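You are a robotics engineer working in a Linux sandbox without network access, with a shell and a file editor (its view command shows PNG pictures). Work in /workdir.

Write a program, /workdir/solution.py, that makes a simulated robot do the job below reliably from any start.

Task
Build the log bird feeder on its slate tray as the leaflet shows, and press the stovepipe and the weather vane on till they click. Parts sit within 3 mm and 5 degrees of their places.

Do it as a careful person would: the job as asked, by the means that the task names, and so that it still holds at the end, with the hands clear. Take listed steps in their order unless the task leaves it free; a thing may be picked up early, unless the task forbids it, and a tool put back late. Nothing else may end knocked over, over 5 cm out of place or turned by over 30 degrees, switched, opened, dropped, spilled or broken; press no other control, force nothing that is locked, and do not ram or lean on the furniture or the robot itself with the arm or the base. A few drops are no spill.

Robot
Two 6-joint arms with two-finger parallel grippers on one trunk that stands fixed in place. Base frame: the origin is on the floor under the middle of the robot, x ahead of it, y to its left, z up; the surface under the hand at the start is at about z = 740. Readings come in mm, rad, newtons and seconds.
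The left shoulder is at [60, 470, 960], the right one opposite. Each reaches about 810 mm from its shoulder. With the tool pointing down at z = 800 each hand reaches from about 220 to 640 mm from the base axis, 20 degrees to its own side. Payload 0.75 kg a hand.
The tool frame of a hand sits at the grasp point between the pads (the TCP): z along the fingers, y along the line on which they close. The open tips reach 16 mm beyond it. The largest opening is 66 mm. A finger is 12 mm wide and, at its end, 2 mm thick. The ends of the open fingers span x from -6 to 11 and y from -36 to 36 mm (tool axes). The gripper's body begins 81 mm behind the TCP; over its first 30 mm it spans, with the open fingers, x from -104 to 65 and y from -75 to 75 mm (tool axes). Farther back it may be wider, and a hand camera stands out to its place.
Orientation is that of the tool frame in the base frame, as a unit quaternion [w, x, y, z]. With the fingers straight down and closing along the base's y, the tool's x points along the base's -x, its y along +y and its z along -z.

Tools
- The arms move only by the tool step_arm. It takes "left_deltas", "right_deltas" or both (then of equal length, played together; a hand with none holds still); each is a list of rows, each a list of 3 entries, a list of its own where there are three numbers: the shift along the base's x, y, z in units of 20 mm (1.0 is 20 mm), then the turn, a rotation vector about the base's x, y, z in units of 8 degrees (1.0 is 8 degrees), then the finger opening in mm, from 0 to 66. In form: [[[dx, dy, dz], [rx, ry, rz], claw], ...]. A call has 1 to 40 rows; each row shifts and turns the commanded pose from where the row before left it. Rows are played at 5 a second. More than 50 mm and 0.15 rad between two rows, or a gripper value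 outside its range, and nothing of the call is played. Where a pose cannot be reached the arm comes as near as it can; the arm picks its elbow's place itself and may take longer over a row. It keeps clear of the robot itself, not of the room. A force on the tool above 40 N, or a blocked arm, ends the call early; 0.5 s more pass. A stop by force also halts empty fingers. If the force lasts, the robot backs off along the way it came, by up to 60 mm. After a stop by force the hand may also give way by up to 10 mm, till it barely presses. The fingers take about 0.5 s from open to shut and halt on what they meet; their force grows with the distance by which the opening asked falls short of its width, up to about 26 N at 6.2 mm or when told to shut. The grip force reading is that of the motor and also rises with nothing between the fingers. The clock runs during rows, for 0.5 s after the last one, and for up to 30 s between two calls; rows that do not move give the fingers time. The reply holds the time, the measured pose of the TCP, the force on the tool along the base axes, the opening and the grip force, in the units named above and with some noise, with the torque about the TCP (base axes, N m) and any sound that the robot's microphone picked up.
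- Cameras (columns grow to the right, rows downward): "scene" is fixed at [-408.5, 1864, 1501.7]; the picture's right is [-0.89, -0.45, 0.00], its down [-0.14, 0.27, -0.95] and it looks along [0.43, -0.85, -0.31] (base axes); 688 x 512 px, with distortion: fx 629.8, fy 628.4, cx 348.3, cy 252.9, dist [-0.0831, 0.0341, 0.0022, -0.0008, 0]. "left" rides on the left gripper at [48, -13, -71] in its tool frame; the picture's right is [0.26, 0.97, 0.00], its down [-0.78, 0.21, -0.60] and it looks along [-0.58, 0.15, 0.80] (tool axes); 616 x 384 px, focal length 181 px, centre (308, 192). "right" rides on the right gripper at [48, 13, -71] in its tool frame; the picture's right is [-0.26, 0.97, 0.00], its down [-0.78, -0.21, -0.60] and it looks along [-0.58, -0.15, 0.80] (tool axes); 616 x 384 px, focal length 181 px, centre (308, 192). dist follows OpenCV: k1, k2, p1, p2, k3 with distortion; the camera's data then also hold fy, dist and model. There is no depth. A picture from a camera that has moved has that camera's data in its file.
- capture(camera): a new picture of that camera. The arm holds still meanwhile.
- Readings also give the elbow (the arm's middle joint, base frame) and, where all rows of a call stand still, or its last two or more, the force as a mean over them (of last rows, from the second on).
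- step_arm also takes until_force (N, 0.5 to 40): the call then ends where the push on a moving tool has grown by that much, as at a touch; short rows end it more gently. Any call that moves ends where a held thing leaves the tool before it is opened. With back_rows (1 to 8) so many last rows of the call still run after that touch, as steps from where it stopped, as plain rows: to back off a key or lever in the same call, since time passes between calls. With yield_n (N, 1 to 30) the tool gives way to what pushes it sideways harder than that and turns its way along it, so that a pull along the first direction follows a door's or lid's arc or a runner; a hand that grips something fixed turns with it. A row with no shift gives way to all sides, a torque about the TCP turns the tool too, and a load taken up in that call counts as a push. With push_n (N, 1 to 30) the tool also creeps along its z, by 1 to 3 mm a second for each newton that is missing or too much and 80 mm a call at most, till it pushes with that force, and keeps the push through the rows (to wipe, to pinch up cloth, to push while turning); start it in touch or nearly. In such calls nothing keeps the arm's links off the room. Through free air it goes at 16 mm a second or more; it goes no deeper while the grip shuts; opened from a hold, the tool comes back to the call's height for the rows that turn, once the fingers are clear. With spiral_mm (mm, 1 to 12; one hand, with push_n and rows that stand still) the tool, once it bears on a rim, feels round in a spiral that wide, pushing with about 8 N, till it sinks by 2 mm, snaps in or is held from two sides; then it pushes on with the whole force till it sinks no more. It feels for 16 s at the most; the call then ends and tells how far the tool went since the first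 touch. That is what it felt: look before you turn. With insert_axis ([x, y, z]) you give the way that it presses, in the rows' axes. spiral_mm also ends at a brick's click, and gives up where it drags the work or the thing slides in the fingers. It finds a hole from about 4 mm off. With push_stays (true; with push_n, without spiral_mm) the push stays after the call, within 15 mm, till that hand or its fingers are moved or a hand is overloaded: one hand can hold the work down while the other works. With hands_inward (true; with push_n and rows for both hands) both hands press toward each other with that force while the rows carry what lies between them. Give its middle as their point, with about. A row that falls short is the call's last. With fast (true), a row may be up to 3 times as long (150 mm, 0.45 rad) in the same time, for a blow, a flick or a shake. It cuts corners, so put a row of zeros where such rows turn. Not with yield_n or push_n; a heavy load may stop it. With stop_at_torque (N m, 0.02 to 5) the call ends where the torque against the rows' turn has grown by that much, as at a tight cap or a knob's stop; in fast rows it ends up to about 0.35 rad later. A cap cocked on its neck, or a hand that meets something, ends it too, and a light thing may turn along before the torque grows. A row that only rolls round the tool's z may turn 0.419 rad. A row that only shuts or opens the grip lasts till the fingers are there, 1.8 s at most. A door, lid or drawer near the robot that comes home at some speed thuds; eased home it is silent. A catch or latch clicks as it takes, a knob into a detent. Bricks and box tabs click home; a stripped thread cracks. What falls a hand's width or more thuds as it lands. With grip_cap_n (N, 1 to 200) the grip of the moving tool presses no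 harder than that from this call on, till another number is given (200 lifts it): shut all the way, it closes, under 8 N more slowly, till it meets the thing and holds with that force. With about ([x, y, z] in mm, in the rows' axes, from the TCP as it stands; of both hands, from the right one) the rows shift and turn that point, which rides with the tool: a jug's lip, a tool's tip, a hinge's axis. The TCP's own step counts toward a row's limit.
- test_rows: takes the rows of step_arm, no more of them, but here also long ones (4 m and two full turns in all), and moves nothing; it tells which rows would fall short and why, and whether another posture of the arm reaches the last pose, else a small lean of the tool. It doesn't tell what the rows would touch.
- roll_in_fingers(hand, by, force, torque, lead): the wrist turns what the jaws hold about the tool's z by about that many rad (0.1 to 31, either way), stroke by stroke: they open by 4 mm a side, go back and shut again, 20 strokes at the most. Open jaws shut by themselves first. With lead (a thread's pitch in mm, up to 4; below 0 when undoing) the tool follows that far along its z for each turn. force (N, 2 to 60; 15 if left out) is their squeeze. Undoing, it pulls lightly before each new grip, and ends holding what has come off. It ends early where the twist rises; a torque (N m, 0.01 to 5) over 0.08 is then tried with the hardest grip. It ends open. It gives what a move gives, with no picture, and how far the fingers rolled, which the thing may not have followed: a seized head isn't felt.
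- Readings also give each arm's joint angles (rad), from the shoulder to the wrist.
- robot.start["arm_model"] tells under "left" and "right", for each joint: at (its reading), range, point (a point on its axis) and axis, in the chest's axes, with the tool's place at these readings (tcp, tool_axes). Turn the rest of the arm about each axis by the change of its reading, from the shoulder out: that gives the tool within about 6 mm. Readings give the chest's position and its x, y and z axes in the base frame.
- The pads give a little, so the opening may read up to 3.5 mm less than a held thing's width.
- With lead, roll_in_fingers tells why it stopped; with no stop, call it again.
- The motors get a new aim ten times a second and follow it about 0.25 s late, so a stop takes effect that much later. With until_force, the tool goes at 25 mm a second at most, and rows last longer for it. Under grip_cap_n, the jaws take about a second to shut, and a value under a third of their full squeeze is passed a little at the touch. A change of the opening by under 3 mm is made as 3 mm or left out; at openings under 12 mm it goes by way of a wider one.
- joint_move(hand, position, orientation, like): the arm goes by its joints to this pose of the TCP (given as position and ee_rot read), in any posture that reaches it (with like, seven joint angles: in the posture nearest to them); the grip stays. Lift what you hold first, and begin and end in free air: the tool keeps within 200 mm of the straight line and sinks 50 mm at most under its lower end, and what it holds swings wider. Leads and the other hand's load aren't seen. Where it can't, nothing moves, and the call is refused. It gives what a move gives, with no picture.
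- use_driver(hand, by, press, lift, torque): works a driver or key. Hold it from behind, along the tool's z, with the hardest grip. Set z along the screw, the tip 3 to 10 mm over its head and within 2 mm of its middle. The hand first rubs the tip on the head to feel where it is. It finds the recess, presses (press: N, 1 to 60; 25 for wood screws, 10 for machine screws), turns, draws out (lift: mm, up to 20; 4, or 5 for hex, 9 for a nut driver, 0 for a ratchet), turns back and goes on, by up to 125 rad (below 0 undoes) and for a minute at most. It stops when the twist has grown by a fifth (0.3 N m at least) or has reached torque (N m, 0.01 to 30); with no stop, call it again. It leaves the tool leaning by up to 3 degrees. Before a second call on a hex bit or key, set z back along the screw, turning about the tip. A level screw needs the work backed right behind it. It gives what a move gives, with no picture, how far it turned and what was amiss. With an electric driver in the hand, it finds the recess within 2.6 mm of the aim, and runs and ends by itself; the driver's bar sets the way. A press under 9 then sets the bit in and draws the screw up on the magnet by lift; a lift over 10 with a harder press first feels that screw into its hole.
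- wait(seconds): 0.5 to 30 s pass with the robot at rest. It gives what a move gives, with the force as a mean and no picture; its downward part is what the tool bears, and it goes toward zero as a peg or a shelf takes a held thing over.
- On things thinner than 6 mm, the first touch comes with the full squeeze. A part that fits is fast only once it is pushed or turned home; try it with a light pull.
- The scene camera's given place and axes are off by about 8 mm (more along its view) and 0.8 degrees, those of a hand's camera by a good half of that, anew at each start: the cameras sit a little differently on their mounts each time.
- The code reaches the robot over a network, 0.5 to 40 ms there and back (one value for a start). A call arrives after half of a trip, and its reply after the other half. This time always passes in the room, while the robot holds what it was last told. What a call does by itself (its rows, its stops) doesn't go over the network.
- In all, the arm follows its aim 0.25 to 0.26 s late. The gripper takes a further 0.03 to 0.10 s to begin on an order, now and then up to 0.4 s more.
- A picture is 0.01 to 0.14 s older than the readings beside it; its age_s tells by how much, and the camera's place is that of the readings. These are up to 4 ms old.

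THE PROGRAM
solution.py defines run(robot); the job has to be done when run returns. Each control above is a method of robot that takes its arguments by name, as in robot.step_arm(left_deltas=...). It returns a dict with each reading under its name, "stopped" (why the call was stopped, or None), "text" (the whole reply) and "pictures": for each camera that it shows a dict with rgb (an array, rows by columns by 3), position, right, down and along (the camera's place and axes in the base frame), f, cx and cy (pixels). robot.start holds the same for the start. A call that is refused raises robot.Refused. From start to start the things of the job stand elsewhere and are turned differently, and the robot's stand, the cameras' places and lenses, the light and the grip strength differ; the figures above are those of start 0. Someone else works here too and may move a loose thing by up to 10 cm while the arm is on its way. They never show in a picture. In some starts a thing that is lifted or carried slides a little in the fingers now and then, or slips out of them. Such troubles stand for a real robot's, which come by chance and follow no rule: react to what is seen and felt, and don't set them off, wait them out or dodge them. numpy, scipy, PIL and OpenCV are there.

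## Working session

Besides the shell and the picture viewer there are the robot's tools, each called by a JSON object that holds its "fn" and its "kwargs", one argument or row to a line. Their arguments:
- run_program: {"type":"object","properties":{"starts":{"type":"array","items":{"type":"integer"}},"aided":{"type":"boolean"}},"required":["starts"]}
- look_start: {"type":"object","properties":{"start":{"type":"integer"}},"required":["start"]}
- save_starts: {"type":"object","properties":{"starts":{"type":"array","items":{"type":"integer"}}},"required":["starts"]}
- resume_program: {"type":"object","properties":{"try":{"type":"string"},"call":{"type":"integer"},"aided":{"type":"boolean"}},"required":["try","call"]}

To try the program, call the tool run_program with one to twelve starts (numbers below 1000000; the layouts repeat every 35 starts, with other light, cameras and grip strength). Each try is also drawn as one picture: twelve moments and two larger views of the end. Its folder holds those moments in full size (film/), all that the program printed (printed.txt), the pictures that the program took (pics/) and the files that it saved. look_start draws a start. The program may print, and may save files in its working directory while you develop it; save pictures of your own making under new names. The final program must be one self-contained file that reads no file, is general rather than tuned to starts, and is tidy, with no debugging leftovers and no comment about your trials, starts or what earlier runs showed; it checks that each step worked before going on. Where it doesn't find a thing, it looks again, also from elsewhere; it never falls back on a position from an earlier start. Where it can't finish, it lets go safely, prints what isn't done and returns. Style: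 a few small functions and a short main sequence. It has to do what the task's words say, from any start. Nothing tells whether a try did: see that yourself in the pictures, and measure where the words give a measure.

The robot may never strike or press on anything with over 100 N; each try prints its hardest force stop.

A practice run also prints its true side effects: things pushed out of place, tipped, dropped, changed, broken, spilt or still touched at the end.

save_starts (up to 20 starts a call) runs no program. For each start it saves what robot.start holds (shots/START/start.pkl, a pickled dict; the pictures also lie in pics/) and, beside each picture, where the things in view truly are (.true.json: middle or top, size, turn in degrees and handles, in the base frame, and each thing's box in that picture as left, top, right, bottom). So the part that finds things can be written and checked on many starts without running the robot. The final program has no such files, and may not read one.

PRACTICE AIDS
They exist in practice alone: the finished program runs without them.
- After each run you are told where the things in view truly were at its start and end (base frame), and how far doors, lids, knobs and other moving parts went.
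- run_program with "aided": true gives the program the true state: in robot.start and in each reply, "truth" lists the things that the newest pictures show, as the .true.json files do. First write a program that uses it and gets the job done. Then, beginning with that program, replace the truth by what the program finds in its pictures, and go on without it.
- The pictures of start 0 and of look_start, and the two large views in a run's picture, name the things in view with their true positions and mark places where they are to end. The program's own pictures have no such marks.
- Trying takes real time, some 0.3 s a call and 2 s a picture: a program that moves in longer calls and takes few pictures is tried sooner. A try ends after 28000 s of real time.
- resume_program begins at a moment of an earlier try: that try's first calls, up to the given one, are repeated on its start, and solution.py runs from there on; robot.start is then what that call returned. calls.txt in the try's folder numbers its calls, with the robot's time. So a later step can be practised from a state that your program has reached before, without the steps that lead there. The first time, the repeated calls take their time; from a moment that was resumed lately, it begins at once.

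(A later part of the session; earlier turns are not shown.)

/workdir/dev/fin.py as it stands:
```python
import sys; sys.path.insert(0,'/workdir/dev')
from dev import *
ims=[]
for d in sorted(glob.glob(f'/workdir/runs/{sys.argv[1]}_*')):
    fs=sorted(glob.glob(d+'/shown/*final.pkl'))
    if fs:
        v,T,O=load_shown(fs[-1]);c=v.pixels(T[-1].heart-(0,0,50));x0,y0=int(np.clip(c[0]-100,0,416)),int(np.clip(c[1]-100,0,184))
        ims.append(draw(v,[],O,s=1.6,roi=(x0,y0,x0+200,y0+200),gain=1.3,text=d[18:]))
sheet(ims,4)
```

{"fn": "run_program", "kwargs": {
  "starts": [2008,2011,2016,2025,2030,2010,2000,2002]
}}

```text
start 2008: the program ran to its end; ended at 1357 s after 669 calls; force stops 0; side effects: none; picture: runs/042_start2008/film.png
truly, at the start (base frame, mm): birch perch middle [262.0, 134.0, 746.0], turned 103.0 degrees; birch perch middle [328.0, 217.0, 746.0], turned -112.0 degrees; long log middle [248.0, 597.0, 752.0], turned 101.0 degrees; long log middle [319.0, 533.0, 752.0], turned -104.0 degrees; short log middle [252.0, 299.0, 752.0], turned -89.0 degrees; short log middle [319.0, 352.0, 752.0], turned -113.0 degrees; long log middle [390.0, 507.0, 752.0], turned -89.0 degrees; long log middle [443.0, 542.0, 752.0], turned -99.0 degrees; short log middle [417.0, 359.0, 752.0], turned -83.0 degrees; short log middle [685.0, 489.0, 752.0], turned 9.0 degrees; long log middle [504.0, 542.0, 752.0], turned -87.0 degrees; long log middle [553.0, 540.0, 752.0], turned -85.0 degrees; short log middle [621.0, 230.0, 752.0], turned 66.0 degrees; short log middle [556.0, 363.0, 752.0], turned -108.0 degrees; red gable middle [473.0, -55.0, 789.0], turned -111.0 degrees; green gable middle [587.0, 9.0, 789.0], turned -105.0 degrees
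truly, at the end (base frame, mm): birch perch middle [455.0, 243.0, 776.0], turned 180.0 degrees; birch perch middle [455.0, 57.0, 776.0], turned 179.0 degrees; long log middle [421.0, 151.0, 813.0], turned 90.0 degrees; long log middle [491.0, 151.0, 813.0], turned -90.0 degrees; short log middle [456.0, 105.0, 825.0], turned -180.0 degrees; short log middle [455.0, 106.0, 801.0], turned 180.0 degrees; long log middle [421.0, 151.0, 789.0], turned -90.0 degrees; long log middle [491.0, 151.0, 789.0], turned -90.0 degrees; long log middle [491.0, 151.0, 766.0], turned -90.0 degrees; shingled roof middle [455.0, 150.0, 882.0], turned -90.0 degrees; stovepipe middle [490.0, 150.0, 936.0], turned -165.0 degrees; fish weather vane middle [421.0, 149.0, 938.0], turned -90.0 degrees; slate seed tray middle [455.0, 150.0, 794.0], turned -90.0 degrees

start 2011: the program ran to its end; ended at 1271 s after 573 calls; force stops 0; side effects: none; picture: runs/042_start2011/film.png
truly, at the start (base frame, mm): birch perch middle [597.0, -117.0, 746.0], turned -49.0 degrees; birch perch middle [338.0, -70.0, 746.0], turned 95.0 degrees; long log middle [251.0, 326.0, 752.0], turned -80.0 degrees; long log middle [330.0, 304.0, 752.0], turned -90.0 degrees; short log middle [263.0, 165.0, 752.0], turned -82.0 degrees; short log middle [382.0, 130.0, 752.0], turned -83.0 degrees; long log middle [369.0, 276.0, 752.0], turned -90.0 degrees; long log middle [430.0, 310.0, 752.0], turned 89.0 degrees; short log middle [579.0, 142.0, 752.0], turned -67.0 degrees; short log middle [438.0, 163.0, 752.0], turned -100.0 degrees; long log middle [483.0, 356.0, 752.0], turned -100.0 degrees; long log middle [565.0, 329.0, 752.0], turned -94.0 degrees; short log middle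 [509.0, 144.0, 752.0], turned -89.0 degrees; short log middle [700.0, 280.0, 752.0], turned -43.0 degrees; red gable middle [460.0, -265.0, 789.0], turned -90.0 degrees; green gable middle [515.0, -316.0, 789.0], turned -79.0 degrees
truly, at the end (base frame, mm): birch perch middle [454.0, 44.0, 776.0], turned 0.0 degrees; birch perch middle [454.0, -142.0, 776.0], turned 179.0 degrees; long log middle [419.0, -49.0, 813.0], turned 90.0 degrees; long log middle [489.0, -49.0, 813.0], turned 89.0 degrees; short log middle [454.0, -94.0, 778.0], turned -180.0 degrees; short log middle [455.0, -94.0, 801.0], turned 180.0 degrees; long log middle [419.0, -50.0, 789.0], turned 90.0 degrees; long log middle [489.0, -49.0, 766.0], turned 90.0 degrees; short log middle [455.0, -94.0, 825.0], turned 180.0 degrees; short log middle [454.0, -4.0, 801.0], turned 0.0 degrees; long log middle [419.0, -49.0, 766.0], turned -90.0 degrees; long log middle [489.0, -49.0, 789.0], turned -91.0 degrees; short log middle [454.0, -4.0, 778.0], turned 0.0 degrees; short log middle [454.0, -4.0, 825.0], turned -1.0 degrees; red gable middle [420.0, -48.0, 875.0], turned 90.0 degrees; green gable middle [489.0, -49.0, 875.0], turned -90.0 degrees

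start 2016: the program ran to its end; ended at 1317 s after 605 calls; force stops 0; side effects: none; picture: runs/042_start2016/film.png
truly, at the start (base frame, mm): birch perch middle [320.0, -24.0, 746.0], turned -83.0 degrees; birch perch middle [451.0, -142.0, 746.0], turned 96.0 degrees; long log middle [309.0, 422.0, 752.0], turned -81.0 degrees; long log middle [416.0, 414.0, 752.0], turned -61.0 degrees; short log middle [303.0, 245.0, 752.0], turned -83.0 degrees; short log middle [357.0, 263.0, 752.0], turned -84.0 degrees; long log middle [573.0, 306.0, 752.0], turned 2.0 degrees; long log middle [503.0, 432.0, 752.0], turned -90.0 degrees; short log middle [466.0, 234.0, 752.0], turned 175.0 degrees; short log middle [353.0, 115.0, 752.0], turned -117.0 degrees; long log middle [561.0, 418.0, 752.0], turned -97.0 degrees; long log middle [660.0, 510.0, 752.0], turned -91.0 degrees; short log middle [661.0, 217.0, 752.0], turned -130.0 degrees; short log middle [713.0, 378.0, 752.0], turned 45.0 degrees; red gable middle [528.0, -211.0, 789.0], turned -78.0 degrees; green gable middle [583.0, -154.0, 789.0], turned -92.0 degrees
truly, at the end (base frame, mm): birch perch middle [505.0, -44.0, 776.0], turned 180.0 degrees; birch perch middle [505.0, 143.0, 776.0], turned 0.0 degrees; long log middle [540.0, 49.0, 813.0], turned 90.0 degrees; long log middle [471.0, 49.0, 766.0], turned 90.0 degrees; short log middle [506.0, 94.0, 778.0], turned 180.0 degrees; short log middle [506.0, 4.0, 801.0], turned 180.0 degrees; long log middle [470.0, 50.0, 789.0], turned -90.0 degrees; long log middle [540.0, 49.0, 766.0], turned -90.0 degrees; short log middle [506.0, 94.0, 801.0], turned 0.0 degrees; short log middle [506.0, 4.0, 778.0], turned 180.0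 degrees; long log middle [541.0, 49.0, 789.0], turned 90.0 degrees; long log middle [471.0, 49.0, 813.0], turned 90.0 degrees; short log middle [506.0, 94.0, 825.0], turned 180.0 degrees; short log middle [505.0, 4.0, 825.0], turned 0.0 degrees; red gable middle [470.0, 49.0, 875.0], turned -90.0 degrees; green gable middle [540.0, 49.0, 875.0], turned 90.0 degrees

start 2025: the program ran to its end; ended at 1109 s after 510 calls; force stops 0; side effects: none; picture: runs/042_start2025/film.png
truly, at the start (base frame, mm): birch perch middle [260.0, 18.0, 746.0], turned -107.0 degrees; birch perch middle [315.0, 15.0, 746.0], turned -86.0 degrees; long log middle [476.0, 216.0, 752.0], turned -119.0 degrees; long log middle [289.0, 361.0, 752.0], turned -58.0 degrees; short log middle [296.0, 219.0, 752.0], turned -102.0 degrees; short log middle [350.0, 219.0, 752.0], turned 88.0 degrees; long log middle [372.0, 382.0, 752.0], turned -82.0 degrees; long log middle [433.0, 409.0, 752.0], turned 80.0 degrees; short log middle [352.0, -8.0, 752.0], turned -86.0 degrees; short log middle [592.0, 31.0, 752.0], turned -80.0 degrees; long log middle [498.0, 377.0, 752.0], turned -89.0 degrees; long log middle [634.0, 342.0, 752.0], turned 143.0 degrees; short log middle [598.0, 448.0, 752.0], turned 171.0 degrees; short log middle [684.0, 215.0, 752.0], turned 178.0 degrees; red gable middle [459.0, -244.0, 789.0], turned -94.0 degrees; green gable middle [529.0, -211.0, 789.0], turned -109.0 degrees
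truly, at the end (base frame, mm): birch perch middle [455.0, 93.0, 776.0], turned 0.0 degrees; birch perch middle [454.0, -93.0, 776.0], turned -180.0 degrees; long log middle [491.0, -1.0, 789.0], turned -90.0 degrees; long log middle [420.0, -1.0, 813.0], turned 90.0 degrees; short log middle [456.0, -46.0, 801.0], turned -180.0 degrees; short log middle [456.0, 44.0, 778.0], turned 0.0 degrees; long log middle [421.0, 0.0, 766.0], turned 90.0 degrees; long log middle [491.0, 1.0, 766.0], turned 90.0 degrees; short log middle [456.0, -46.0, 778.0], turned 0.0 degrees; short log middle [454.0, 44.0, 825.0], turned 0.0 degrees; long log middle [421.0, 0.0, 789.0], turned -90.0 degrees; long log middle [491.0, -1.0, 813.0], turned 90.0 degrees; short log middle [456.0, 45.0, 801.0], turned 180.0 degrees; short log middle [454.0, -45.0, 825.0], turned -180.0 degrees; red gable middle [421.0, -1.0, 875.0], turned 90.0 degrees; shingled roof middle [456.0, -1.0, 882.0], turned -90.0 degrees

start 2030: the program ran to its end; ended at 1283 s after 552 calls; force stops 0; side effects: none; picture: runs/042_start2030/film.png
truly, at the start (base frame, mm): birch perch middle [348.0, -11.0, 746.0], turned -175.0 degrees; birch perch middle [645.0, -124.0, 746.0], turned -91.0 degrees; long log middle [316.0, 353.0, 752.0], turned -72.0 degrees; long log middle [388.0, 349.0, 752.0], turned -94.0 degrees; short log middle [340.0, 234.0, 752.0], turned 178.0 degrees; short log middle [319.0, 80.0, 752.0], turned 108.0 degrees; long log middle [437.0, 363.0, 752.0], turned -95.0 degrees; long log middle [491.0, 365.0, 752.0], turned -92.0 degrees; short log middle [436.0, 204.0, 752.0], turned -90.0 degrees; short log middle [518.0, 217.0, 752.0], turned -47.0 degrees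; long log middle [562.0, 489.0, 752.0], turned -159.0 degrees; long log middle [657.0, 404.0, 752.0], turned -3.0 degrees; short log middle [647.0, 322.0, 752.0], turned -179.0 degrees; short log middle [634.0, 120.0, 752.0], turned 101.0 degrees; red gable middle [503.0, -202.0, 789.0], turned -83.0 degrees; green gable middle [593.0, -194.0, 789.0], turned -91.0 degrees
truly, at the end (base frame, mm): birch perch middle [505.0, -93.0, 776.0], turned -1.0 degrees; birch perch middle [505.0, 93.0, 776.0], turned -180.0 degrees; long log middle [540.0, 0.0, 813.0], turned 90.0 degrees; long log middle [539.0, 0.0, 789.0], turned -90.0 degrees; short log middle [504.0, 45.0, 778.0], turned 0.0 degrees; short log middle [505.0, -45.0, 778.0], turned 0.0 degrees; long log middle [469.0, 1.0, 766.0], turned -90.0 degrees; long log middle [539.0, 0.0, 766.0], turned 90.0 degrees; short log middle [504.0, -45.0, 801.0], turned 0.0 degrees; short log middle [504.0, -46.0, 825.0], turned 180.0 degrees; long log middle [469.0, -1.0, 813.0], turned 90.0 degrees; long log middle [469.0, -1.0, 789.0], turned -90.0 degrees; short log middle [505.0, 44.0, 801.0], turned -180.0 degrees; short log middle [504.0, 45.0, 825.0], turned 180.0 degrees; red gable middle [469.0, -1.0, 875.0], turned -90.0 degrees; green gable middle [539.0, 0.0, 875.0], turned -90.0 degrees

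start 2010: the program ran to its end; ended at 1393 s after 640 calls; force stops 0; side effects: none; picture: runs/042_start2010/film.png
truly, at the start (base frame, mm): birch perch middle [249.0, -38.0, 746.0], turned -85.0 degrees; birch perch middle [282.0, -255.0, 746.0], turned 29.0 degrees; long log middle [252.0, 207.0, 752.0], turned -100.0 degrees; long log middle [314.0, 262.0, 752.0], turned -88.0 degrees; short log middle [327.0, 69.0, 752.0], turned -94.0 degrees; short log middle [316.0, -80.0, 752.0], turned 108.0 degrees; long log middle [381.0, 254.0, 752.0], turned -74.0 degrees; long log middle [441.0, 215.0, 752.0], turned -92.0 degrees; short log middle [393.0, 107.0, 752.0], turned -90.0 degrees; short log middle [442.0, 31.0, 752.0], turned -97.0 degrees; long log middle [517.0, 191.0, 752.0], turned -124.0 degrees; long log middle [633.0, 238.0, 752.0], turned -68.0 degrees; short log middle [616.0, 69.0, 752.0], turned 77.0 degrees; short log middle [535.0, 33.0, 752.0], turned -90.0 degrees; red gable middle [448.0, -403.0, 789.0], turned -69.0 degrees; green gable middle [617.0, -269.0, 789.0], turned -90.0 degrees
truly, at the end (base frame, mm): birch perch middle [456.0, -62.0, 776.0], turned -179.0 degrees; birch perch middle [457.0, -248.0, 776.0], turned 1.0 degrees; long log middle [422.0, -156.0, 813.0], turned -89.0 degrees; long log middle [492.0, -156.0, 813.0], turned -90.0 degrees; short log middle [457.0, -110.0, 778.0], turned -180.0 degrees; short log middle [458.0, -201.0, 778.0], turned -180.0 degrees; long log middle [492.0, -156.0, 789.0], turned -89.0 degrees; short log middle [458.0, -111.0, 801.0], turned -180.0 degrees; short log middle [458.0, -201.0, 801.0], turned -179.0 degrees; long log middle [423.0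, -155.0, 789.0], turned -90.0 degrees; long log middle [423.0, -156.0, 766.0], turned -90.0 degrees; short log middle [456.0, -111.0, 825.0], turned 1.0 degrees; short log middle [457.0, -201.0, 825.0], turned -179.0 degrees; red gable middle [422.0, -156.0, 875.0], turned -89.0 degrees; green gable middle [492.0, -156.0, 875.0], turned -89.0 degrees; shingled roof middle [458.0, -156.0, 882.0], turned -89.0 degrees

start 2000: the program ran to its end; ended at 1123 s after 518 calls; force stops 0; side effects: none; picture: runs/042_start2000/film.png
truly, at the start (base frame, mm): birch perch middle [227.0, 23.0, 746.0], turned 93.0 degrees; birch perch middle [379.0, -132.0, 746.0], turned 42.0 degrees; long log middle [244.0, 424.0, 752.0], turned -93.0 degrees; long log middle [313.0, 420.0, 752.0], turned -94.0 degrees; short log middle [307.0, 80.0, 752.0], turned 144.0 degrees; short log middle [304.0, 270.0, 752.0], turned 137.0 degrees; long log middle [377.0, 412.0, 752.0], turned -87.0 degrees; long log middle [458.0, 422.0, 752.0], turned -92.0 degrees; short log middle [391.0, 259.0, 752.0], turned -84.0 degrees; short log middle [444.0, 249.0, 752.0], turned -90.0 degrees; long log middle [522.0, 449.0, 752.0], turned -84.0 degrees; long log middle [656.0, 397.0, 752.0], turned 111.0 degrees; short log middle [508.0, 290.0, 752.0], turned -87.0 degrees; short log middle [558.0, 231.0, 752.0], turned -84.0 degrees; red gable middle [517.0, -164.0, 789.0], turned -75.0 degrees; green gable middle [589.0, -50.0, 789.0], turned -81.0 degrees
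truly, at the end (base frame, mm): birch perch middle [454.0, 143.0, 776.0], turned -180.0 degrees; birch perch middle [455.0, -44.0, 776.0], turned 180.0 degrees; long log middle [421.0, 51.0, 813.0], turned 90.0 degrees; long log middle [420.0, 51.0, 789.0], turned 89.0 degrees; short log middle [454.0, 96.0, 778.0], turned 0.0 degrees; short log middle [454.0, 96.0, 825.0], turned 0.0 degrees; long log middle [489.0, 51.0, 789.0], turned 90.0 degrees; long log middle [490.0, 51.0, 766.0], turned -90.0 degrees; short log middle [455.0, 95.0, 801.0], turned 179.0 degrees; short log middle [454.0, 6.0, 825.0], turned 0.0 degrees; long log middle [419.0, 51.0, 766.0], turned -90.0 degrees; long log middle [490.0, 51.0, 813.0], turned 89.0 degrees; short log middle [454.0, 6.0, 801.0], turned 0.0 degrees; short log middle [455.0, 6.0, 778.0], turned 0.0 degrees; red gable middle [421.0, 50.0, 875.0], turned -90.0 degrees; green gable middle [490.0, 49.0, 875.0], turned -90.0 degrees

start 2002: the program ran to its end; ended at 1367 s after 582 calls; force stops 0; side effects: none; picture: runs/042_start2002/film.png
truly, at the start (base frame, mm): birch perch middle [474.0, -223.0, 746.0], turned -90.0 degrees; birch perch middle [392.0, -21.0, 746.0], turned -91.0 degrees; long log middle [317.0, 362.0, 752.0], turned -75.0 degrees; long log middle [418.0, 386.0, 752.0], turned -84.0 degrees; short log middle [311.0, 184.0, 752.0], turned -79.0 degrees; short log middle [379.0, 175.0, 752.0], turned -103.0 degrees; long log middle [524.0, 204.0, 752.0], turned 110.0 degrees; short log middle [458.0, 219.0, 752.0], turned -93.0 degrees; short log middle [719.0, 352.0, 752.0], turned 94.0 degrees; long log middle [651.0, 334.0, 752.0], turned 93.0 degrees;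 long log middle [547.0, 425.0, 752.0], turned 93.0 degrees; short log middle [316.0, -6.0, 752.0], turned -77.0 degrees; short log middle [631.0, 190.0, 752.0], turned -93.0 degrees; red gable middle [519.0, -221.0, 789.0], turned -92.0 degrees; green gable middle [565.0, -200.0, 789.0], turned -93.0 degrees; shingled roof middle [361.0, -264.0, 773.0], turned -97.0 degrees
truly, at the end (base frame, mm): birch perch middle [505.0, 93.0, 776.0], turned 180.0 degrees; birch perch middle [505.0, -93.0, 776.0], turned 180.0 degrees; long log middle [540.0, -1.0, 813.0], turned 90.0 degrees; long log middle [540.0, 0.0, 789.0], turned -90.0 degrees; short log middle [506.0, -45.0, 801.0], turned -180.0 degrees; short log middle [505.0, 45.0, 778.0], turned 0.0 degrees; long log middle [540.0, 0.0, 766.0], turned 90.0 degrees; long log middle [470.0, 0.0, 766.0], turned 90.0 degrees; long log middle [469.0, 1.0, 813.0], turned 90.0 degrees; long log middle [470.0, 0.0, 789.0], turned 89.0 degrees; short log middle [506.0, -44.0, 778.0], turned -180.0 degrees; short log middle [506.0, -45.0, 825.0], turned 0.0 degrees; red gable middle [471.0, 0.0, 875.0], turned -90.0 degrees; shingled roof middle [506.0, 1.0, 882.0], turned -90.0 degrees; stovepipe middle [541.0, 1.0, 936.0], turned -172.0 degrees; fish weather vane middle [471.0, 0.0, 938.0], turned -90.0 degrees
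```

```bash
cd /workdir; cat dev/sum.sh; dev/sum.sh 042; python dev/fin.py 042
```

```text
#!/bin/bash
for d in /workdir/runs/$1_*; do echo "== $(basename $d) snaps $(grep -c 'heard=snap' $d/dbg.txt)"; awk '/^STEP/{s=$2} /SETBACK|FAIL|dragged|lost|stopped|hanging|DROP/{print s,$0} /END/{print} /final/{if($3>q[$2]){q[$2]=$3;l[$2]=$0}} END{for(k in l)print l[k]}' $d/dbg.txt | sed 's/  */ /g' | cut -c1-110 | uniq -c | sed 's/^ *//' | head -${2:-18}; done
== 042_start2000 snaps 2
1 END call 512 t 1529 cpu 100
1  final vane 0.80 [0.4 -0.1 0.2 -0.3 -0.5 -0.6]
1  final pipe 0.79 [-0.1 -0.3 -0.8 0.1 0.3 -0.1]
1  final roof 0.86 [-0.0 0.3 0.0 -0.7 -0.2 -0.2]
== 042_start2002 snaps 2
1 8 SETBACK the short log is not where it was
1 11 [314] stopped=stopped in row 6 (left hand): the held thing left the tool; the commanded pose is now the mea
1 11 SETBACK stopped in row 6 (left hand): the held thing left the tool; the commanded pose is now the measured 
1 11 hanging 0.28 [-0.4 0.7 -3.4 0.2 0.3 -0.3]
1 16 [446] stopped=stopped in row 7 (right hand): the held thing left the tool; the commanded pose is now the me
1 16 SETBACK stopped in row 7 (right hand): the held thing left the tool; the commanded pose is now the measured
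1 17 [479] stopped=stopped in row 7 (right hand): the held thing left the tool; the commanded pose is now the me
1 17 SETBACK stopped in row 7 (right hand): the held thing left the tool; the commanded pose is now the measured
1 18 SETBACK the vane has moved
1 END call 576 t 1662 cpu 124
1  final vane 0.84 [-0.4 -0.0 0.0 -0.7 0.3 0.0]
1  final pipe 0.65 [0.0 0.1 -0.5 -0.3 0.4 0.1]
1  final roof 0.89 [0.1 0.5 0.1 -0.5 -0.4 0.2]
== 042_start2008 snaps 2
1 16 SETBACK the roof has moved
2 17 SETBACK the pipe is not seen in the hand
1 END call 663 t 2189 cpu 118
1  final vane 0.84 [0.3 -0.3 0.1 -0.3 -0.2 0.5]
1  final pipe 0.79 [-0.6 0.6 -0.6 -0.3 0.5 0.1]
1  final roof 0.91 [-0.7 -0.3 0.9 -0.4 -0.0 0.1]
== 042_start2010 snaps 2
1 3 SETBACK the long log is not on its pins
1 END call 633 t 1940 cpu 132
1  final vane 0.80 [-0.5 -0.1 0.0 -0.1 0.3 -1.3]
1  final pipe 0.89 [-0.4 -0.4 -0.8 0.2 0.5 -0.0]
1  final roof 0.92 [0.9 -1.0 -1.3 0.7 -0.2 0.3]
== 042_start2011 snaps 2
1 18 SETBACK the vane has moved
1 END call 566 t 1569 cpu 111
1  final vane 0.91 [-0.2 -0.1 0.2 -0.6 0.8 -0.2]
1  final pipe 0.74 [-0.4 -0.6 -0.5 0.6 -0.2 -0.0]
1  final roof 0.89 [0.0 0.5 0.4 -0.4 -0.2 -0.1]
== 042_start2016 snaps 2
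1 9 SETBACK the short log has moved
1 11 SETBACK the long log cannot reach its place as it is held
1 16 SETBACK the roof is not on its pins
1 16 SETBACK the roof is not seen in the hand
1 16 SETBACK the roof is not on its pins
1 END call 599 t 1873 cpu 117
1  final vane 0.87 [0.4 -0.1 0.3 -0.5 -0.7 1.5]
1  final pipe 0.63 [-0.1 0.4 -0.0 -0.2 0.2 -0.1]
1  final roof 0.90 [-0.1 0.7 0.1 -1.1 -0.2 0.1]
== 042_start2025 snaps 2
1 16 SETBACK the roof has moved
1 END call 504 t 1363 cpu 94
1  final vane 0.81 [-0.4 -0.3 -0.1 -0.2 0.0 -1.4]
1  final pipe 0.68 [-0.2 0.3 -0.7 -0.5 0.1 -0.0]
1  final roof 0.89 [0.1 -0.4 -0.1 0.5 -0.4 -0.1]
== 042_start2030 snaps 2
1 1 SETBACK the perch has moved
1 13 [373] stopped=stopped in row 6 (left hand): the held thing left the tool; the commanded pose is now the mea
1 13 SETBACK stopped in row 6 (left hand): the held thing left the tool; the commanded pose is now the measured 
1 13 hanging 0.25 [-8.6 0.8 0.1 -0.2 -0.9 -0.1]
1 18 SETBACK the vane has moved
1 END call 546 t 1581 cpu 113
1  final vane 0.89 [-0.3 -0.2 0.1 -0.3 0.1 -0.0]
1  final pipe 0.50 [-0.0 0.2 -0.3 -0.3 0.3 -0.0]
1  final roof 0.91 [-0.2 0.6 0.0 -1.1 -0.2 0.4]
```

View /tmp/a.png

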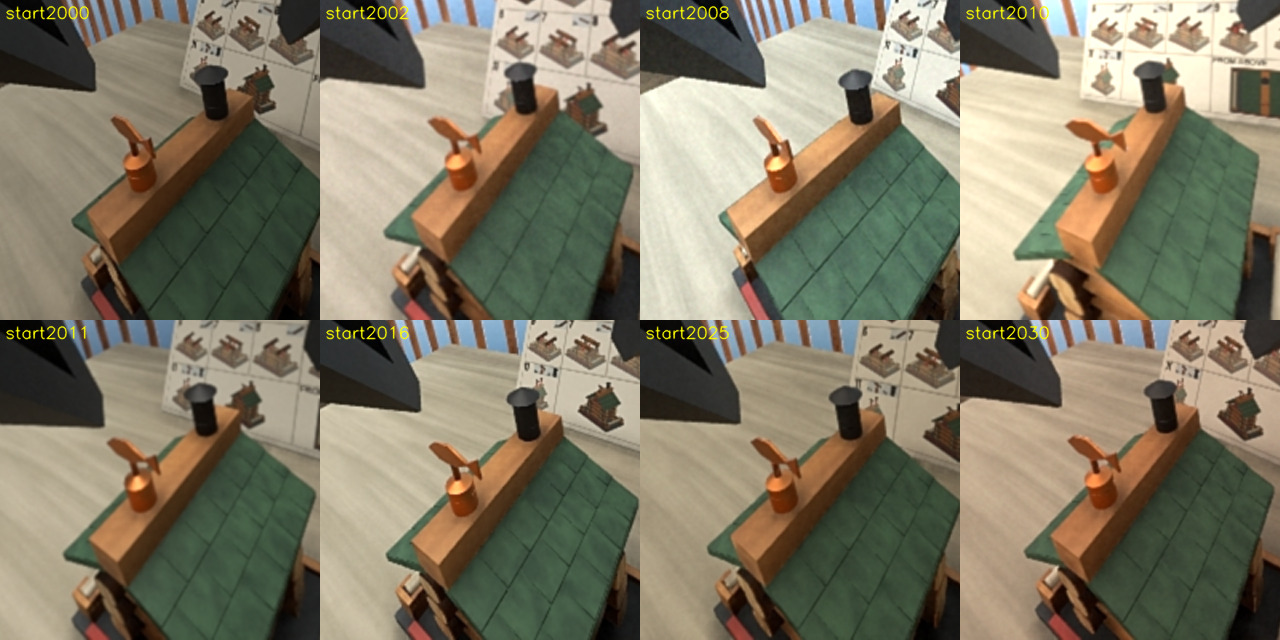

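```bash
cd /workdir; awk '/^STEP 16/{p=1} /^STEP 17/{p=0} p' runs/042_start2016/dbg.txt | grep -v settle | cut -c1-130; awk '/^STEP 17/{p=1} /^STEP 18/{p=0} p' runs/042_start2008/dbg.txt | grep -v "settle\|push" | cut -c1-130 | head -40
```

```text
STEP 16 roof call 435 t 1081 cpu 89
  start roof [349.6 -182.8 795.9] right cost 4.9 grasp 0.0 staged
    look 1.03 [-1.2 0.2 -0.1 0.1 0.3 -0.1]
    gap 23.10 [0.6 1.6 1.2 -0.1 0.2 0.1]
    load 0.99 [0.3 2.1 -1.0 0.2 -0.1 -0.1]
  stage [340.0 -86.0 806.0] -85.83
    load 1.09 [0.0 -0.4 0.6 -0.5 0.2 0.2]
  start roof [338.5 -84.4 795.0] left cost 0.9 grasp 0.4 direct
    look 1.00 [1.0 -0.8 0.1 0.2 -0.6 -0.2]
    gap 23.10 [-0.7 -1.1 -0.4 -0.1 0.1 0.4]
    load 0.93 [2.1 -1.2 0.5 -0.8 0.0 0.6]
    load 0.80 [-0.1 -0.7 -0.5 0.6 -0.8 0.7]
    sight 0.96 [1.0 -1.1 -0.1 -0.1 -0.1 0.3]
    load 0.64 [-0.1 -0.2 -0.5 0.0 -0.3 0.2]
    sight 0.00 [0.0 0.0 0.0 0.0 0.0 0.0]
    load 0.50 [1.1 1.4 -3.1 -0.8 9.0 -1.5]
    sight 0.00 [0.0 0.0 0.0 0.0 0.0 0.0]
      thread 0 [0.0 0.0 -8.0] [-1.8 0.4 -7.1]
    threaded [-1.8 0.4 -7.1 -0.3 9.0 1.7]
  SETBACK the roof is not on its pins
    load 0.41 [1.0 -1.8 0.9 -0.2 -1.2 1.8]
    sight 0.98 [1.0 -1.4 -0.1 -0.1 -0.1 0.3]
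    load 0.38 [-0.1 -0.2 -0.1 0.1 -0.1 0.1]
  SETBACK the roof is not seen in the hand
  stage [320.2 139.6 806.0] 77.20
    load 0.54 [-1.2 -0.8 -0.5 -0.7 1.2 -1.1]
  start roof [320.0 137.5 795.0] left cost 1.9 grasp 0.9 direct
    look 0.89 [4.1 1.1 -1.0 -0.6 -0.3 -0.0]
    gap 23.10 [-0.6 -0.4 0.4 -0.1 -0.2 -0.3]
    load 0.98 [1.8 -0.4 0.9 0.1 0.2 -0.4]
    load 0.99 [-0.1 0.0 0.0 0.0 0.0 0.1]
    sight 0.84 [0.7 -0.2 -0.0 -0.2 0.2 -0.6]
    load 0.92 [0.0 -0.0 0.0 -0.0 0.0 -0.1]
    sight 0.00 [0.0 0.0 0.0 0.0 0.0 0.0]
    load 0.93 [0.2 -0.0 -0.1 0.1 -0.7 0.1]
    sight 0.00 [0.0 0.0 0.0 0.0 0.0 0.0]
      thread 0 [0.0 0.0 -8.0] [4.9 -2.1 -0.9]
      thread 1 [-3.4 1.5 -8.0] [-2.2 0.0 -1.1]
      thread 2 [-2.8 1.5 -8.0] [-3.1 -0.1 -1.5]
      thread 3 [-1.8 1.5 -8.0] [0.1 0.7 -1.8]
      thread 4 [-1.9 1.3 -8.0] [-3.0 0.9 -1.5]
      thread 5 [-1.0 1.0 -8.0] [0.8 0.3 -1.9]
    load 0.92 [0.4 0.0 -0.2 0.1 -1.6 -0.1]
    sight 0.00 [0.0 0.0 0.0 0.0 0.0 0.0]
      thread 6 [-1.2 0.9 -8.0] [2.6 -0.3 -1.8]
      thread 7 [-3.0 1.2 -8.0] [-5.3 1.7 -0.9]
      thread 8 [-1.4 0.7 -8.0] [2.4 0.8 -1.9]
      thread 9 [-2.2 0.4 -8.0] [-0.1 2.5 -2.2]
      thread 10 [-2.1 -0.3 -8.0] [-3.0 1.4 -6.3]
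    load 0.97 [1.8 -0.1 -0.6 -0.6 -7.8 0.3]
    sight 0.00 [0.0 0.0 0.0 0.0 0.0 0.0]
    threaded [-0.8 0.1 -6.2 -0.4 7.0 -0.5]
  SETBACK the roof is not on its pins
    load 0.97 [0.1 0.0 0.0 0.0 -0.2 0.0]
    sight 0.93 [-1.7 -0.6 0.0 -0.2 0.2 -0.6]
    load 0.90 [0.0 -0.0 -0.0 0.0 0.0 -0.1]
    sight 0.00 [0.0 0.0 0.0 0.0 0.0 0.0]
    load 0.91 [0.0 0.1 -0.0 0.6 0.7 -0.1]
    sight 0.00 [0.0 0.0 0.0 0.0 0.0 0.0]
      thread 0 [0.0 0.0 -8.0] [1.9 -2.4 -0.3]
      thread 1 [-1.3 1.7 -8.0] [-1.5 4.0 -5.5]
    load 0.96 [-0.0 0.0 0.0 0.0 -0.3 -0.0]
    sight 0.00 [0.0 0.0 0.0 0.0 0.0 0.0]
    threaded [-0.5 2.5 -5.3 -0.9 -0.3 -0.2]
      lower [1.1 1.0 0.9 -0.1 -0.5 0.2]
    sight 0.87 [1.0 2.1 0.0 -0.1 -0.1 0.3]
    inspect 0.87 [0.3 0.3 0.1 -1.1 -0.3 -0.0]
    rival 0.88 [0.3 0.4 0.2 -1.1 -0.3 -0.0]
STEP 17 pipe call 550 t 1713 cpu 102
  start pipe [470.4 -323.7 750.7] right cost 4.6 grasp 1.7 direct
    look 0.88 [0.0 -0.5 -0.8 -0.1 0.0 0.0]
    gap 16.80 [1.6 -1.3 -0.6 0.5 -0.3 0.4]
    load 0.88 [-0.1 -1.5 -0.9 1.2 0.2 -1.2]
    load 0.37 [-0.6 -0.3 1.2 0.1 1.0 0.1]
  SETBACK the pipe is not seen in the hand
    load 0.41 [-0.1 0.0 0.1 0.1 -0.2 -0.3]
    sight 0.74 [1.3 3.1 -0.4 -0.6 -0.2 0.6]
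    load 0.37 [0.0 -0.0 -0.1 -0.0 -0.1 -0.0]
  SETBACK the pipe is not seen in the hand
  stage [390.0 -65.5 748.9] 156.00
    load 0.86 [0.1 -0.1 -0.2 -0.4 0.9 0.3]
  start pipe [376.7 -61.0 750.8] left cost 2.3 grasp 1.1 direct
    look 0.85 [1.9 0.9 0.0 0.6 0.0 -0.1]
    gap 16.80 [0.3 -1.2 0.2 -0.1 -0.0 -0.2]
    load 0.94 [-1.3 -0.8 1.7 -0.0 -3.9 -1.4]
    load 0.66 [-0.3 0.0 0.6 0.3 -0.7 -0.0]
    sight 0.61 [-2.1 0.2 -0.2 -0.6 -0.1 -0.5]
    load 0.78 [0.3 0.0 -0.4 -0.3 -0.4 0.5]
    sight 0.64 [0.1 1.8 -0.2 -0.5 -0.3 0.0]
    load 0.80 [0.0 0.1 0.1 0.0 -0.3 0.2]
    sight 0.58 [-1.2 -0.2 0.1 0.2 -0.0 -0.1]
      thread 0 [0.0 0.0 -8.0] [5.4 6.6 -3.1]
      thread 1 [-3.8 -4.6 -8.0] [2.7 4.1 -3.3]
      thread 2 [-4.6 -5.9 -8.0] [1.1 1.6 -3.2]
      thread 3 [-4.9 -6.0 -8.0] [1.2 -2.2 -4.1]
      thread 4 [-5.3 -5.3 -8.0] [-2.6 0.7 -3.8]
      thread 5 [-4.5 -5.6 -8.0] [-2.8 -1.6 -8.7]
    load 0.81 [0.4 -0.1 -0.4 0.3 0.1 0.2]
    sight 0.39 [-2.3 -2.2 0.1 0.9 0.1 -0.2]
    threaded [0.3 1.2 -8.6 -0.6 0.4 0.0]
  press left -0.98 [-0.0 -0.2 -1.0]
    sight 0.90 [1.5 -0.9 -0.1 -0.0 -0.1 -0.3]
    sight 0.91 [-0.3 -0.0 -0.1 -0.1 -0.0 0.1]
      [609] heard=snap
```

{"fn": "run_program", "kwargs": {
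  "starts": [2034,2024,2029,2031,2004,2001,2023,2003]
}}

```text
start 2034: the program ran to its end; ended at 1365 s after 625 calls; force stops 0; side effects: none; picture: runs/043_start2034/film.png
truly, at the start (base frame, mm): birch perch middle [333.0, -139.0, 746.0], turned -70.0 degrees; birch perch middle [296.0, -256.0, 746.0], turned -179.0 degrees; long log middle [244.0, 298.0, 752.0], turned -89.0 degrees; long log middle [309.0, 321.0, 752.0], turned -99.0 degrees; short log middle [243.0, 123.0, 752.0], turned -78.0 degrees; short log middle [561.0, 424.0, 752.0], turned -150.0 degrees; long log middle [390.0, 332.0, 752.0], turned -82.0 degrees; long log middle [454.0, 318.0, 752.0], turned -92.0 degrees; short log middle [329.0, 45.0, 752.0], turned 79.0 degrees; short log middle [383.0, 184.0, 752.0], turned -96.0 degrees; long log middle [543.0, 284.0, 752.0], turned -85.0 degrees; long log middle [618.0, 123.0, 752.0], turned -63.0 degrees; short log middle [458.0, 154.0, 752.0], turned -111.0 degrees; short log middle [729.0, 235.0, 752.0], turned -16.0 degrees; red gable middle [421.0, -277.0, 789.0], turned -119.0 degrees; green gable middle [587.0, -143.0, 789.0], turned -93.0 degrees
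truly, at the end (base frame, mm): birch perch middle [453.0, -141.0, 776.0], turned 180.0 degrees; birch perch middle [453.0, 45.0, 776.0], turned 180.0 degrees; long log middle [419.0, -47.0, 813.0], turned -90.0 degrees; long log middle [417.0, -47.0, 766.0], turned 90.0 degrees; short log middle [454.0, -92.0, 801.0], turned 180.0 degrees; short log middle [454.0, -92.0, 825.0], turned 180.0 degrees; long log middle [488.0, -47.0, 766.0], turned -91.0 degrees; long log middle [488.0, -47.0, 789.0], turned -90.0 degrees; short log middle [454.0, -92.0, 778.0], turned 0.0 degrees; short log middle [453.0, -2.0, 778.0], turned 0.0 degrees; long log middle [418.0, -47.0, 789.0], turned -91.0 degrees; long log middle [489.0, -47.0, 813.0], turned -90.0 degrees; short log middle [453.0, -2.0, 801.0], turned 0.0 degrees; short log middle [453.0, -2.0, 825.0], turned 0.0 degrees; red gable middle [419.0, -47.0, 875.0], turned 90.0 degrees; shingled roof middle [455.0, -48.0, 882.0], turned -90.0 degrees

start 2024: the program ran to its end; ended at 1367 s after 651 calls; force stops 0; side effects: none; picture: runs/043_start2024/film.png
truly, at the start (base frame, mm): birch perch middle [305.0, -30.0, 746.0], turned -102.0 degrees; birch perch middle [367.0, -69.0, 746.0], turned -79.0 degrees; long log middle [307.0, 309.0, 752.0], turned -80.0 degrees; long log middle [363.0, 359.0, 752.0], turned -87.0 degrees; short log middle [299.0, 164.0, 752.0], turned -106.0 degrees; short log middle [366.0, 181.0, 752.0], turned 84.0 degrees; long log middle [433.0, 341.0, 752.0], turned -79.0 degrees; long log middle [499.0, 349.0, 752.0], turned -98.0 degrees; short log middle [486.0, 185.0, 752.0], turned -43.0 degrees; short log middle [385.0, 499.0, 752.0], turned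 147.0 degrees; long log middle [550.0, 357.0, 752.0], turned -88.0 degrees; long log middle [639.0, 147.0, 752.0], turned 103.0 degrees; short log middle [680.0, 292.0, 752.0], turned 153.0 degrees; short log middle [677.0, 415.0, 752.0], turned -118.0 degrees; red gable middle [447.0, -209.0, 789.0], turned -92.0 degrees; green gable middle [585.0, -230.0, 789.0], turned -70.0 degrees
truly, at the end (base frame, mm): birch perch middle [501.0, -92.0, 776.0], turned 179.0 degrees; birch perch middle [507.0, 94.0, 776.0], turned -2.0 degrees; long log middle [540.0, -1.0, 813.0], turned 88.0 degrees; long log middle [469.0, 1.0, 789.0], turned 88.0 degrees; short log middle [502.0, -45.0, 778.0], turned 179.0 degrees; short log middle [506.0, 45.0, 778.0], turned -2.0 degrees; long log middle [468.0, 2.0, 766.0], turned 89.0 degrees; long log middle [540.0, -1.0, 789.0], turned -92.0 degrees; short log middle [503.0, -44.0, 801.0], turned 178.0 degrees; short log middle [506.0, 45.0, 801.0], turned -2.0 degrees; long log middle [539.0, 0.0, 766.0], turned -93.0 degrees; long log middle [469.0, 1.0, 813.0], turned 88.0 degrees; short log middle [503.0, -45.0, 825.0], turned 178.0 degrees; red gable middle [469.0, 2.0, 875.0], turned -92.0 degrees; shingled roof middle [505.0, 1.0, 882.0], turned -92.0 degrees; stovepipe middle [539.0, -1.0, 936.0], turned -133.0 degrees

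start 2029: the program ran to its end; ended at 1037 s after 438 calls; force stops 0; side effects: none; picture: runs/043_start2029/film.png
truly, at the start (base frame, mm): birch perch middle [255.0, 23.0, 746.0], turned 23.0 degrees; birch perch middle [518.0, -274.0, 746.0], turned 81.0 degrees; long log middle [205.0, 210.0, 752.0], turned -95.0 degrees; long log middle [279.0, 355.0, 752.0], turned -93.0 degrees; short log middle [251.0, -96.0, 752.0], turned 148.0 degrees; short log middle [273.0, 159.0, 752.0], turned -85.0 degrees; long log middle [335.0, 329.0, 752.0], turned -87.0 degrees; long log middle [395.0, 331.0, 752.0], turned -101.0 degrees; short log middle [327.0, 189.0, 752.0], turned -95.0 degrees; short log middle [379.0, 186.0, 752.0], turned -81.0 degrees; long log middle [709.0, 243.0, 752.0], turned -65.0 degrees; long log middle [474.0, 308.0, 752.0], turned -71.0 degrees; short log middle [463.0, 138.0, 752.0], turned -55.0 degrees; short log middle [581.0, 199.0, 752.0], turned 115.0 degrees; red gable middle [372.0, -257.0, 789.0], turned -122.0 degrees; green gable middle [462.0, -276.0, 789.0], turned -81.0 degrees
truly, at the end (base frame, mm): birch perch middle [405.0, -143.0, 776.0], turned 0.0 degrees; birch perch middle [405.0, 43.0, 776.0], turned 0.0 degrees; long log middle [369.0, -49.0, 790.0], turned 90.0 degrees; short log middle [404.0, -96.0, 778.0], turned 0.0 degrees; short log middle [404.0, -96.0, 802.0], turned -180.0 degrees; long log middle [439.0, -50.0, 766.0], turned 90.0 degrees; long log middle [440.0, -51.0, 790.0], turned -91.0 degrees; short log middle [404.0, -5.0, 778.0], turned 180.0 degrees; short log middle [404.0, -5.0, 802.0], turned -180.0 degrees; long log middle [439.0, -49.0, 814.0],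 turned -90.0 degrees; long log middle [370.0, -49.0, 766.0], turned -90.0 degrees; short log middle [463.0, 138.0, 752.0], turned -55.0 degrees; short log middle [581.0, 199.0, 752.0], turned 115.0 degrees; red gable middle [372.0, -257.0, 789.0], turned -122.0 degrees; green gable middle [462.0, -276.0, 789.0], turned -81.0 degrees; shingled roof middle [283.0, -438.0, 773.0], turned -105.0 degrees
FAILURE no long log was found

start 2031: the program ran to its end; ended at 1265 s after 560 calls; force stops 0; side effects: none; picture: runs/043_start2031/film.png
truly, at the start (base frame, mm): birch perch middle [304.0, -19.0, 746.0], turned 81.0 degrees; birch perch middle [363.0, 27.0, 746.0], turned -98.0 degrees; long log middle [322.0, 413.0, 752.0], turned -92.0 degrees; long log middle [363.0, 368.0, 752.0], turned -91.0 degrees; short log middle [313.0, 170.0, 752.0], turned 69.0 degrees; short log middle [385.0, 188.0, 752.0], turned -83.0 degrees; long log middle [434.0, 352.0, 752.0], turned -79.0 degrees; long log middle [546.0, 338.0, 752.0], turned -74.0 degrees; short log middle [485.0, 204.0, 752.0], turned -89.0 degrees; short log middle [637.0, 48.0, 752.0], turned -117.0 degrees; long log middle [713.0, 271.0, 752.0], turned 84.0 degrees; long log middle [638.0, 418.0, 752.0], turned 94.0 degrees; short log middle [565.0, 188.0, 752.0], turned 88.0 degrees; short log middle [618.0, 264.0, 752.0], turned -78.0 degrees; red gable middle [510.0, -197.0, 789.0], turned -88.0 degrees; green gable middle [580.0, -247.0, 789.0], turned -84.0 degrees
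truly, at the end (base frame, mm): birch perch middle [505.0, -94.0, 776.0], turned 0.0 degrees; birch perch middle [505.0, 93.0, 776.0], turned -180.0 degrees; long log middle [541.0, -1.0, 789.0], turned 90.0 degrees; long log middle [471.0, 0.0, 766.0], turned 90.0 degrees; short log middle [506.0, -45.0, 778.0], turned 1.0 degrees; short log middle [506.0, -46.0, 801.0], turned 0.0 degrees; long log middle [471.0, -1.0, 789.0], turned 90.0 degrees; long log middle [541.0, -1.0, 766.0], turned -91.0 degrees; short log middle [505.0, 44.0, 778.0], turned 0.0 degrees; long log middle [471.0, -1.0, 813.0], turned 90.0 degrees; long log middle [541.0, -1.0, 813.0], turned 90.0 degrees; short log middle [505.0, 45.0, 801.0], turned -180.0 degrees; short log middle [506.0, -46.0, 825.0], turned 0.0 degrees; red gable middle [470.0, -1.0, 875.0], turned -90.0 degrees; shingled roof middle [505.0, -1.0, 882.0], turned -90.0 degrees; stovepipe middle [540.0, -1.0, 936.0], turned -153.0 degrees

start 2004: the program ran to its end; ended at 1349 s after 607 calls; force stops 0; side effects: none; picture: runs/043_start2004/film.png
truly, at the start (base frame, mm): birch perch middle [273.0, -122.0, 746.0], turned -100.0 degrees; birch perch middle [317.0, -159.0, 746.0], turned -88.0 degrees; long log middle [257.0, 261.0, 752.0], turned 73.0 degrees; long log middle [327.0, 307.0, 752.0], turned -86.0 degrees; short log middle [253.0, 114.0, 752.0], turned -98.0 degrees; short log middle [392.0, 133.0, 752.0], turned -89.0 degrees; long log middle [385.0, 282.0, 752.0], turned -79.0 degrees; long log middle [448.0, 248.0, 752.0], turned -87.0 degrees; short log middle [300.0, 1.0, 752.0], turned -21.0 degrees; short log middle [433.0, 106.0, 752.0], turned -89.0 degrees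; long log middle [559.0, 192.0, 752.0], turned -173.0 degrees; long log middle [640.0, 370.0, 752.0], turned -125.0 degrees; short log middle [543.0, 80.0, 752.0], turned -64.0 degrees; short log middle [614.0, -73.0, 752.0], turned -91.0 degrees; red gable middle [507.0, -318.0, 789.0], turned -102.0 degrees; green gable middle [605.0, -301.0, 789.0], turned -88.0 degrees
truly, at the end (base frame, mm): birch perch middle [455.0, -7.0, 776.0], turned 0.0 degrees; birch perch middle [455.0, -193.0, 776.0], turned -180.0 degrees; long log middle [490.0, -100.0, 813.0], turned 90.0 degrees; long log middle [419.0, -100.0, 789.0], turned -90.0 degrees; short log middle [455.0, -55.0, 778.0], turned -179.0 degrees; short log middle [455.0, -145.0, 801.0], turned -180.0 degrees; long log middle [419.0, -99.0, 766.0], turned -90.0 degrees; long log middle [489.0, -100.0, 766.0], turned 90.0 degrees; short log middle [455.0, -144.0, 778.0], turned -180.0 degrees; short log middle [454.0, -54.0, 801.0], turned 0.0 degrees; long log middle [490.0, -99.0, 789.0], turned -90.0 degrees; long log middle [421.0, -100.0, 813.0], turned 90.0 degrees; short log middle [455.0, -145.0, 825.0], turned -179.0 degrees; short log middle [455.0, -55.0, 825.0], turned 1.0 degrees; red gable middle [419.0, -101.0, 875.0], turned -90.0 degrees; shingled roof middle [454.0, -100.0, 882.0], turned -89.0 degrees

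start 2001: the program ran to its end; ended at 1225 s after 545 calls; force stops 0; side effects: none; picture: runs/043_start2001/film.png
truly, at the start (base frame, mm): birch perch middle [302.0, -62.0, 746.0], turned 12.0 degrees; birch perch middle [229.0, 266.0, 746.0], turned -92.0 degrees; long log middle [237.0, 441.0, 752.0], turned -84.0 degrees; long log middle [305.0, 437.0, 752.0], turned -110.0 degrees; short log middle [279.0, 80.0, 752.0], turned 161.0 degrees; short log middle [296.0, 292.0, 752.0], turned -64.0 degrees; long log middle [378.0, 432.0, 752.0], turned -85.0 degrees; long log middle [448.0, 443.0, 752.0], turned -87.0 degrees; short log middle [382.0, 279.0, 752.0], turned -88.0 degrees; short log middle [432.0, 276.0, 752.0], turned -98.0 degrees; long log middle [602.0, 323.0, 752.0], turned -90.0 degrees; long log middle [558.0, 526.0, 752.0], turned 147.0 degrees; short log middle [581.0, 151.0, 752.0], turned 106.0 degrees; short log middle [541.0, 342.0, 752.0], turned 70.0 degrees; red gable middle [476.0, -164.0, 789.0], turned -89.0 degrees; green gable middle [582.0, -50.0, 789.0], turned -88.0 degrees
truly, at the end (base frame, mm): birch perch middle [455.0, -43.0, 776.0], turned -180.0 degrees; birch perch middle [455.0, 143.0, 776.0], turned -180.0 degrees; long log middle [420.0, 49.0, 813.0], turned 90.0 degrees; long log middle [489.0, 50.0, 813.0], turned -90.0 degrees; short log middle [454.0, 94.0, 778.0], turned 0.0 degrees; short log middle [455.0, 4.0, 801.0], turned -180.0 degrees; long log middle [490.0, 50.0, 766.0], turned 91.0 degrees; long log middle [419.0, 49.0, 766.0], turned -90.0 degrees; short log middle [454.0, 6.0, 825.0], turned 180.0 degrees; short log middle [454.0, 95.0, 801.0], turned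 180.0 degrees; long log middle [420.0, 50.0, 789.0], turned -90.0 degrees; long log middle [491.0, 50.0, 789.0], turned 90.0 degrees; short log middle [454.0, 96.0, 825.0], turned 180.0 degrees; short log middle [455.0, 4.0, 778.0], turned 180.0 degrees; red gable middle [419.0, 51.0, 875.0], turned -90.0 degrees; green gable middle [490.0, 49.0, 875.0], turned 90.0 degrees

start 2023: the program ran to its end; ended at 1157 s after 517 calls; force stops 0; side effects: none; picture: runs/043_start2023/film.png
truly, at the start (base frame, mm): birch perch middle [597.0, 35.0, 746.0], turned 106.0 degrees; birch perch middle [280.0, 52.0, 746.0], turned -102.0 degrees; long log middle [274.0, 399.0, 752.0], turned -85.0 degrees; long log middle [334.0, 443.0, 752.0], turned -97.0 degrees; short log middle [266.0, 253.0, 752.0], turned -98.0 degrees; short log middle [324.0, 274.0, 752.0], turned -92.0 degrees; long log middle [393.0, 432.0, 752.0], turned -92.0 degrees; long log middle [438.0, 422.0, 752.0], turned -87.0 degrees; short log middle [383.0, 268.0, 752.0], turned -87.0 degrees; short log middle [430.0, 262.0, 752.0], turned 94.0 degrees; long log middle [527.0, 488.0, 752.0], turned -115.0 degrees; long log middle [752.0, 463.0, 752.0], turned -45.0 degrees; short log middle [589.0, 199.0, 752.0], turned -94.0 degrees; short log middle [610.0, 339.0, 752.0], turned 75.0 degrees; red gable middle [453.0, -154.0, 789.0], turned -101.0 degrees; green gable middle [537.0, -206.0, 789.0], turned -76.0 degrees
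truly, at the end (base frame, mm): birch perch middle [454.0, 142.0, 776.0], turned 180.0 degrees; birch perch middle [455.0, -43.0, 776.0], turned 180.0 degrees; long log middle [490.0, 49.0, 813.0], turned 90.0 degrees; long log middle [419.0, 49.0, 789.0], turned -90.0 degrees; short log middle [455.0, 94.0, 801.0], turned -180.0 degrees; short log middle [455.0, 4.0, 778.0], turned -180.0 degrees; long log middle [419.0, 49.0, 766.0], turned 90.0 degrees; long log middle [490.0, 49.0, 789.0], turned -90.0 degrees; short log middle [454.0, 94.0, 778.0], turned 180.0 degrees; short log middle [456.0, 5.0, 801.0], turned -180.0 degrees; long log middle [489.0, 49.0, 766.0], turned -90.0 degrees; long log middle [420.0, 51.0, 813.0], turned -90.0 degrees; short log middle [455.0, 5.0, 825.0], turned 0.0 degrees; short log middle [455.0, 95.0, 825.0], turned 0.0 degrees; red gable middle [419.0, 50.0, 875.0], turned -90.0 degrees; green gable middle [489.0, 50.0, 875.0], turned -90.0 degrees

start 2003: the program ran to its end; ended at 1487 s after 685 calls; force stops 0; side effects: none; picture: runs/043_start2003/film.png
truly, at the start (base frame, mm): birch perch middle [282.0, -121.0, 746.0], turned -113.0 degrees; birch perch middle [306.0, 150.0, 746.0], turned 7.0 degrees; long log middle [260.0, 449.0, 752.0], turned -89.0 degrees; long log middle [334.0, 469.0, 752.0], turned -89.0 degrees; short log middle [239.0, 285.0, 752.0], turned -86.0 degrees; short log middle [291.0, 273.0, 752.0], turned -100.0 degrees; long log middle [384.0, 415.0, 752.0], turned -89.0 degrees; long log middle [438.0, 448.0, 752.0], turned 96.0 degrees; short log middle [408.0, 253.0, 752.0], turned -74.0 degrees; short log middle [471.0, 232.0, 752.0], turned 89.0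 degrees; long log middle [519.0, 428.0, 752.0], turned -93.0 degrees; long log middle [694.0, 412.0, 752.0], turned 83.0 degrees; short log middle [591.0, 102.0, 752.0], turned 80.0 degrees; short log middle [579.0, 210.0, 752.0], turned 178.0 degrees; red gable middle [446.0, -207.0, 789.0], turned -88.0 degrees; green gable middle [509.0, -154.0, 789.0], turned -88.0 degrees
truly, at the end (base frame, mm): birch perch middle [458.0, -45.0, 776.0], turned -1.0 degrees; birch perch middle [458.0, 141.0, 776.0], turned 0.0 degrees; long log middle [423.0, 48.0, 789.0], turned 89.0 degrees; long log middle [423.0, 48.0, 813.0], turned 89.0 degrees; short log middle [458.0, 3.0, 801.0], turned 0.0 degrees; short log middle [458.0, 3.0, 778.0], turned 180.0 degrees; long log middle [494.0, 47.0, 789.0], turned 89.0 degrees; long log middle [494.0, 47.0, 766.0], turned 89.0 degrees; short log middle [459.0, 94.0, 778.0], turned 0.0 degrees; short log middle [459.0, 93.0, 825.0], turned 0.0 degrees; long log middle [424.0, 49.0, 766.0], turned -91.0 degrees; long log middle [494.0, 47.0, 813.0], turned 89.0 degrees; short log middle [459.0, 92.0, 801.0], turned 179.0 degrees; short log middle [458.0, 2.0, 825.0], turned 179.0 degrees; red gable middle [422.0, 48.0, 875.0], turned 89.0 degrees; shingled roof middle [457.0, 47.0, 882.0], turned -90.0 degrees
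```

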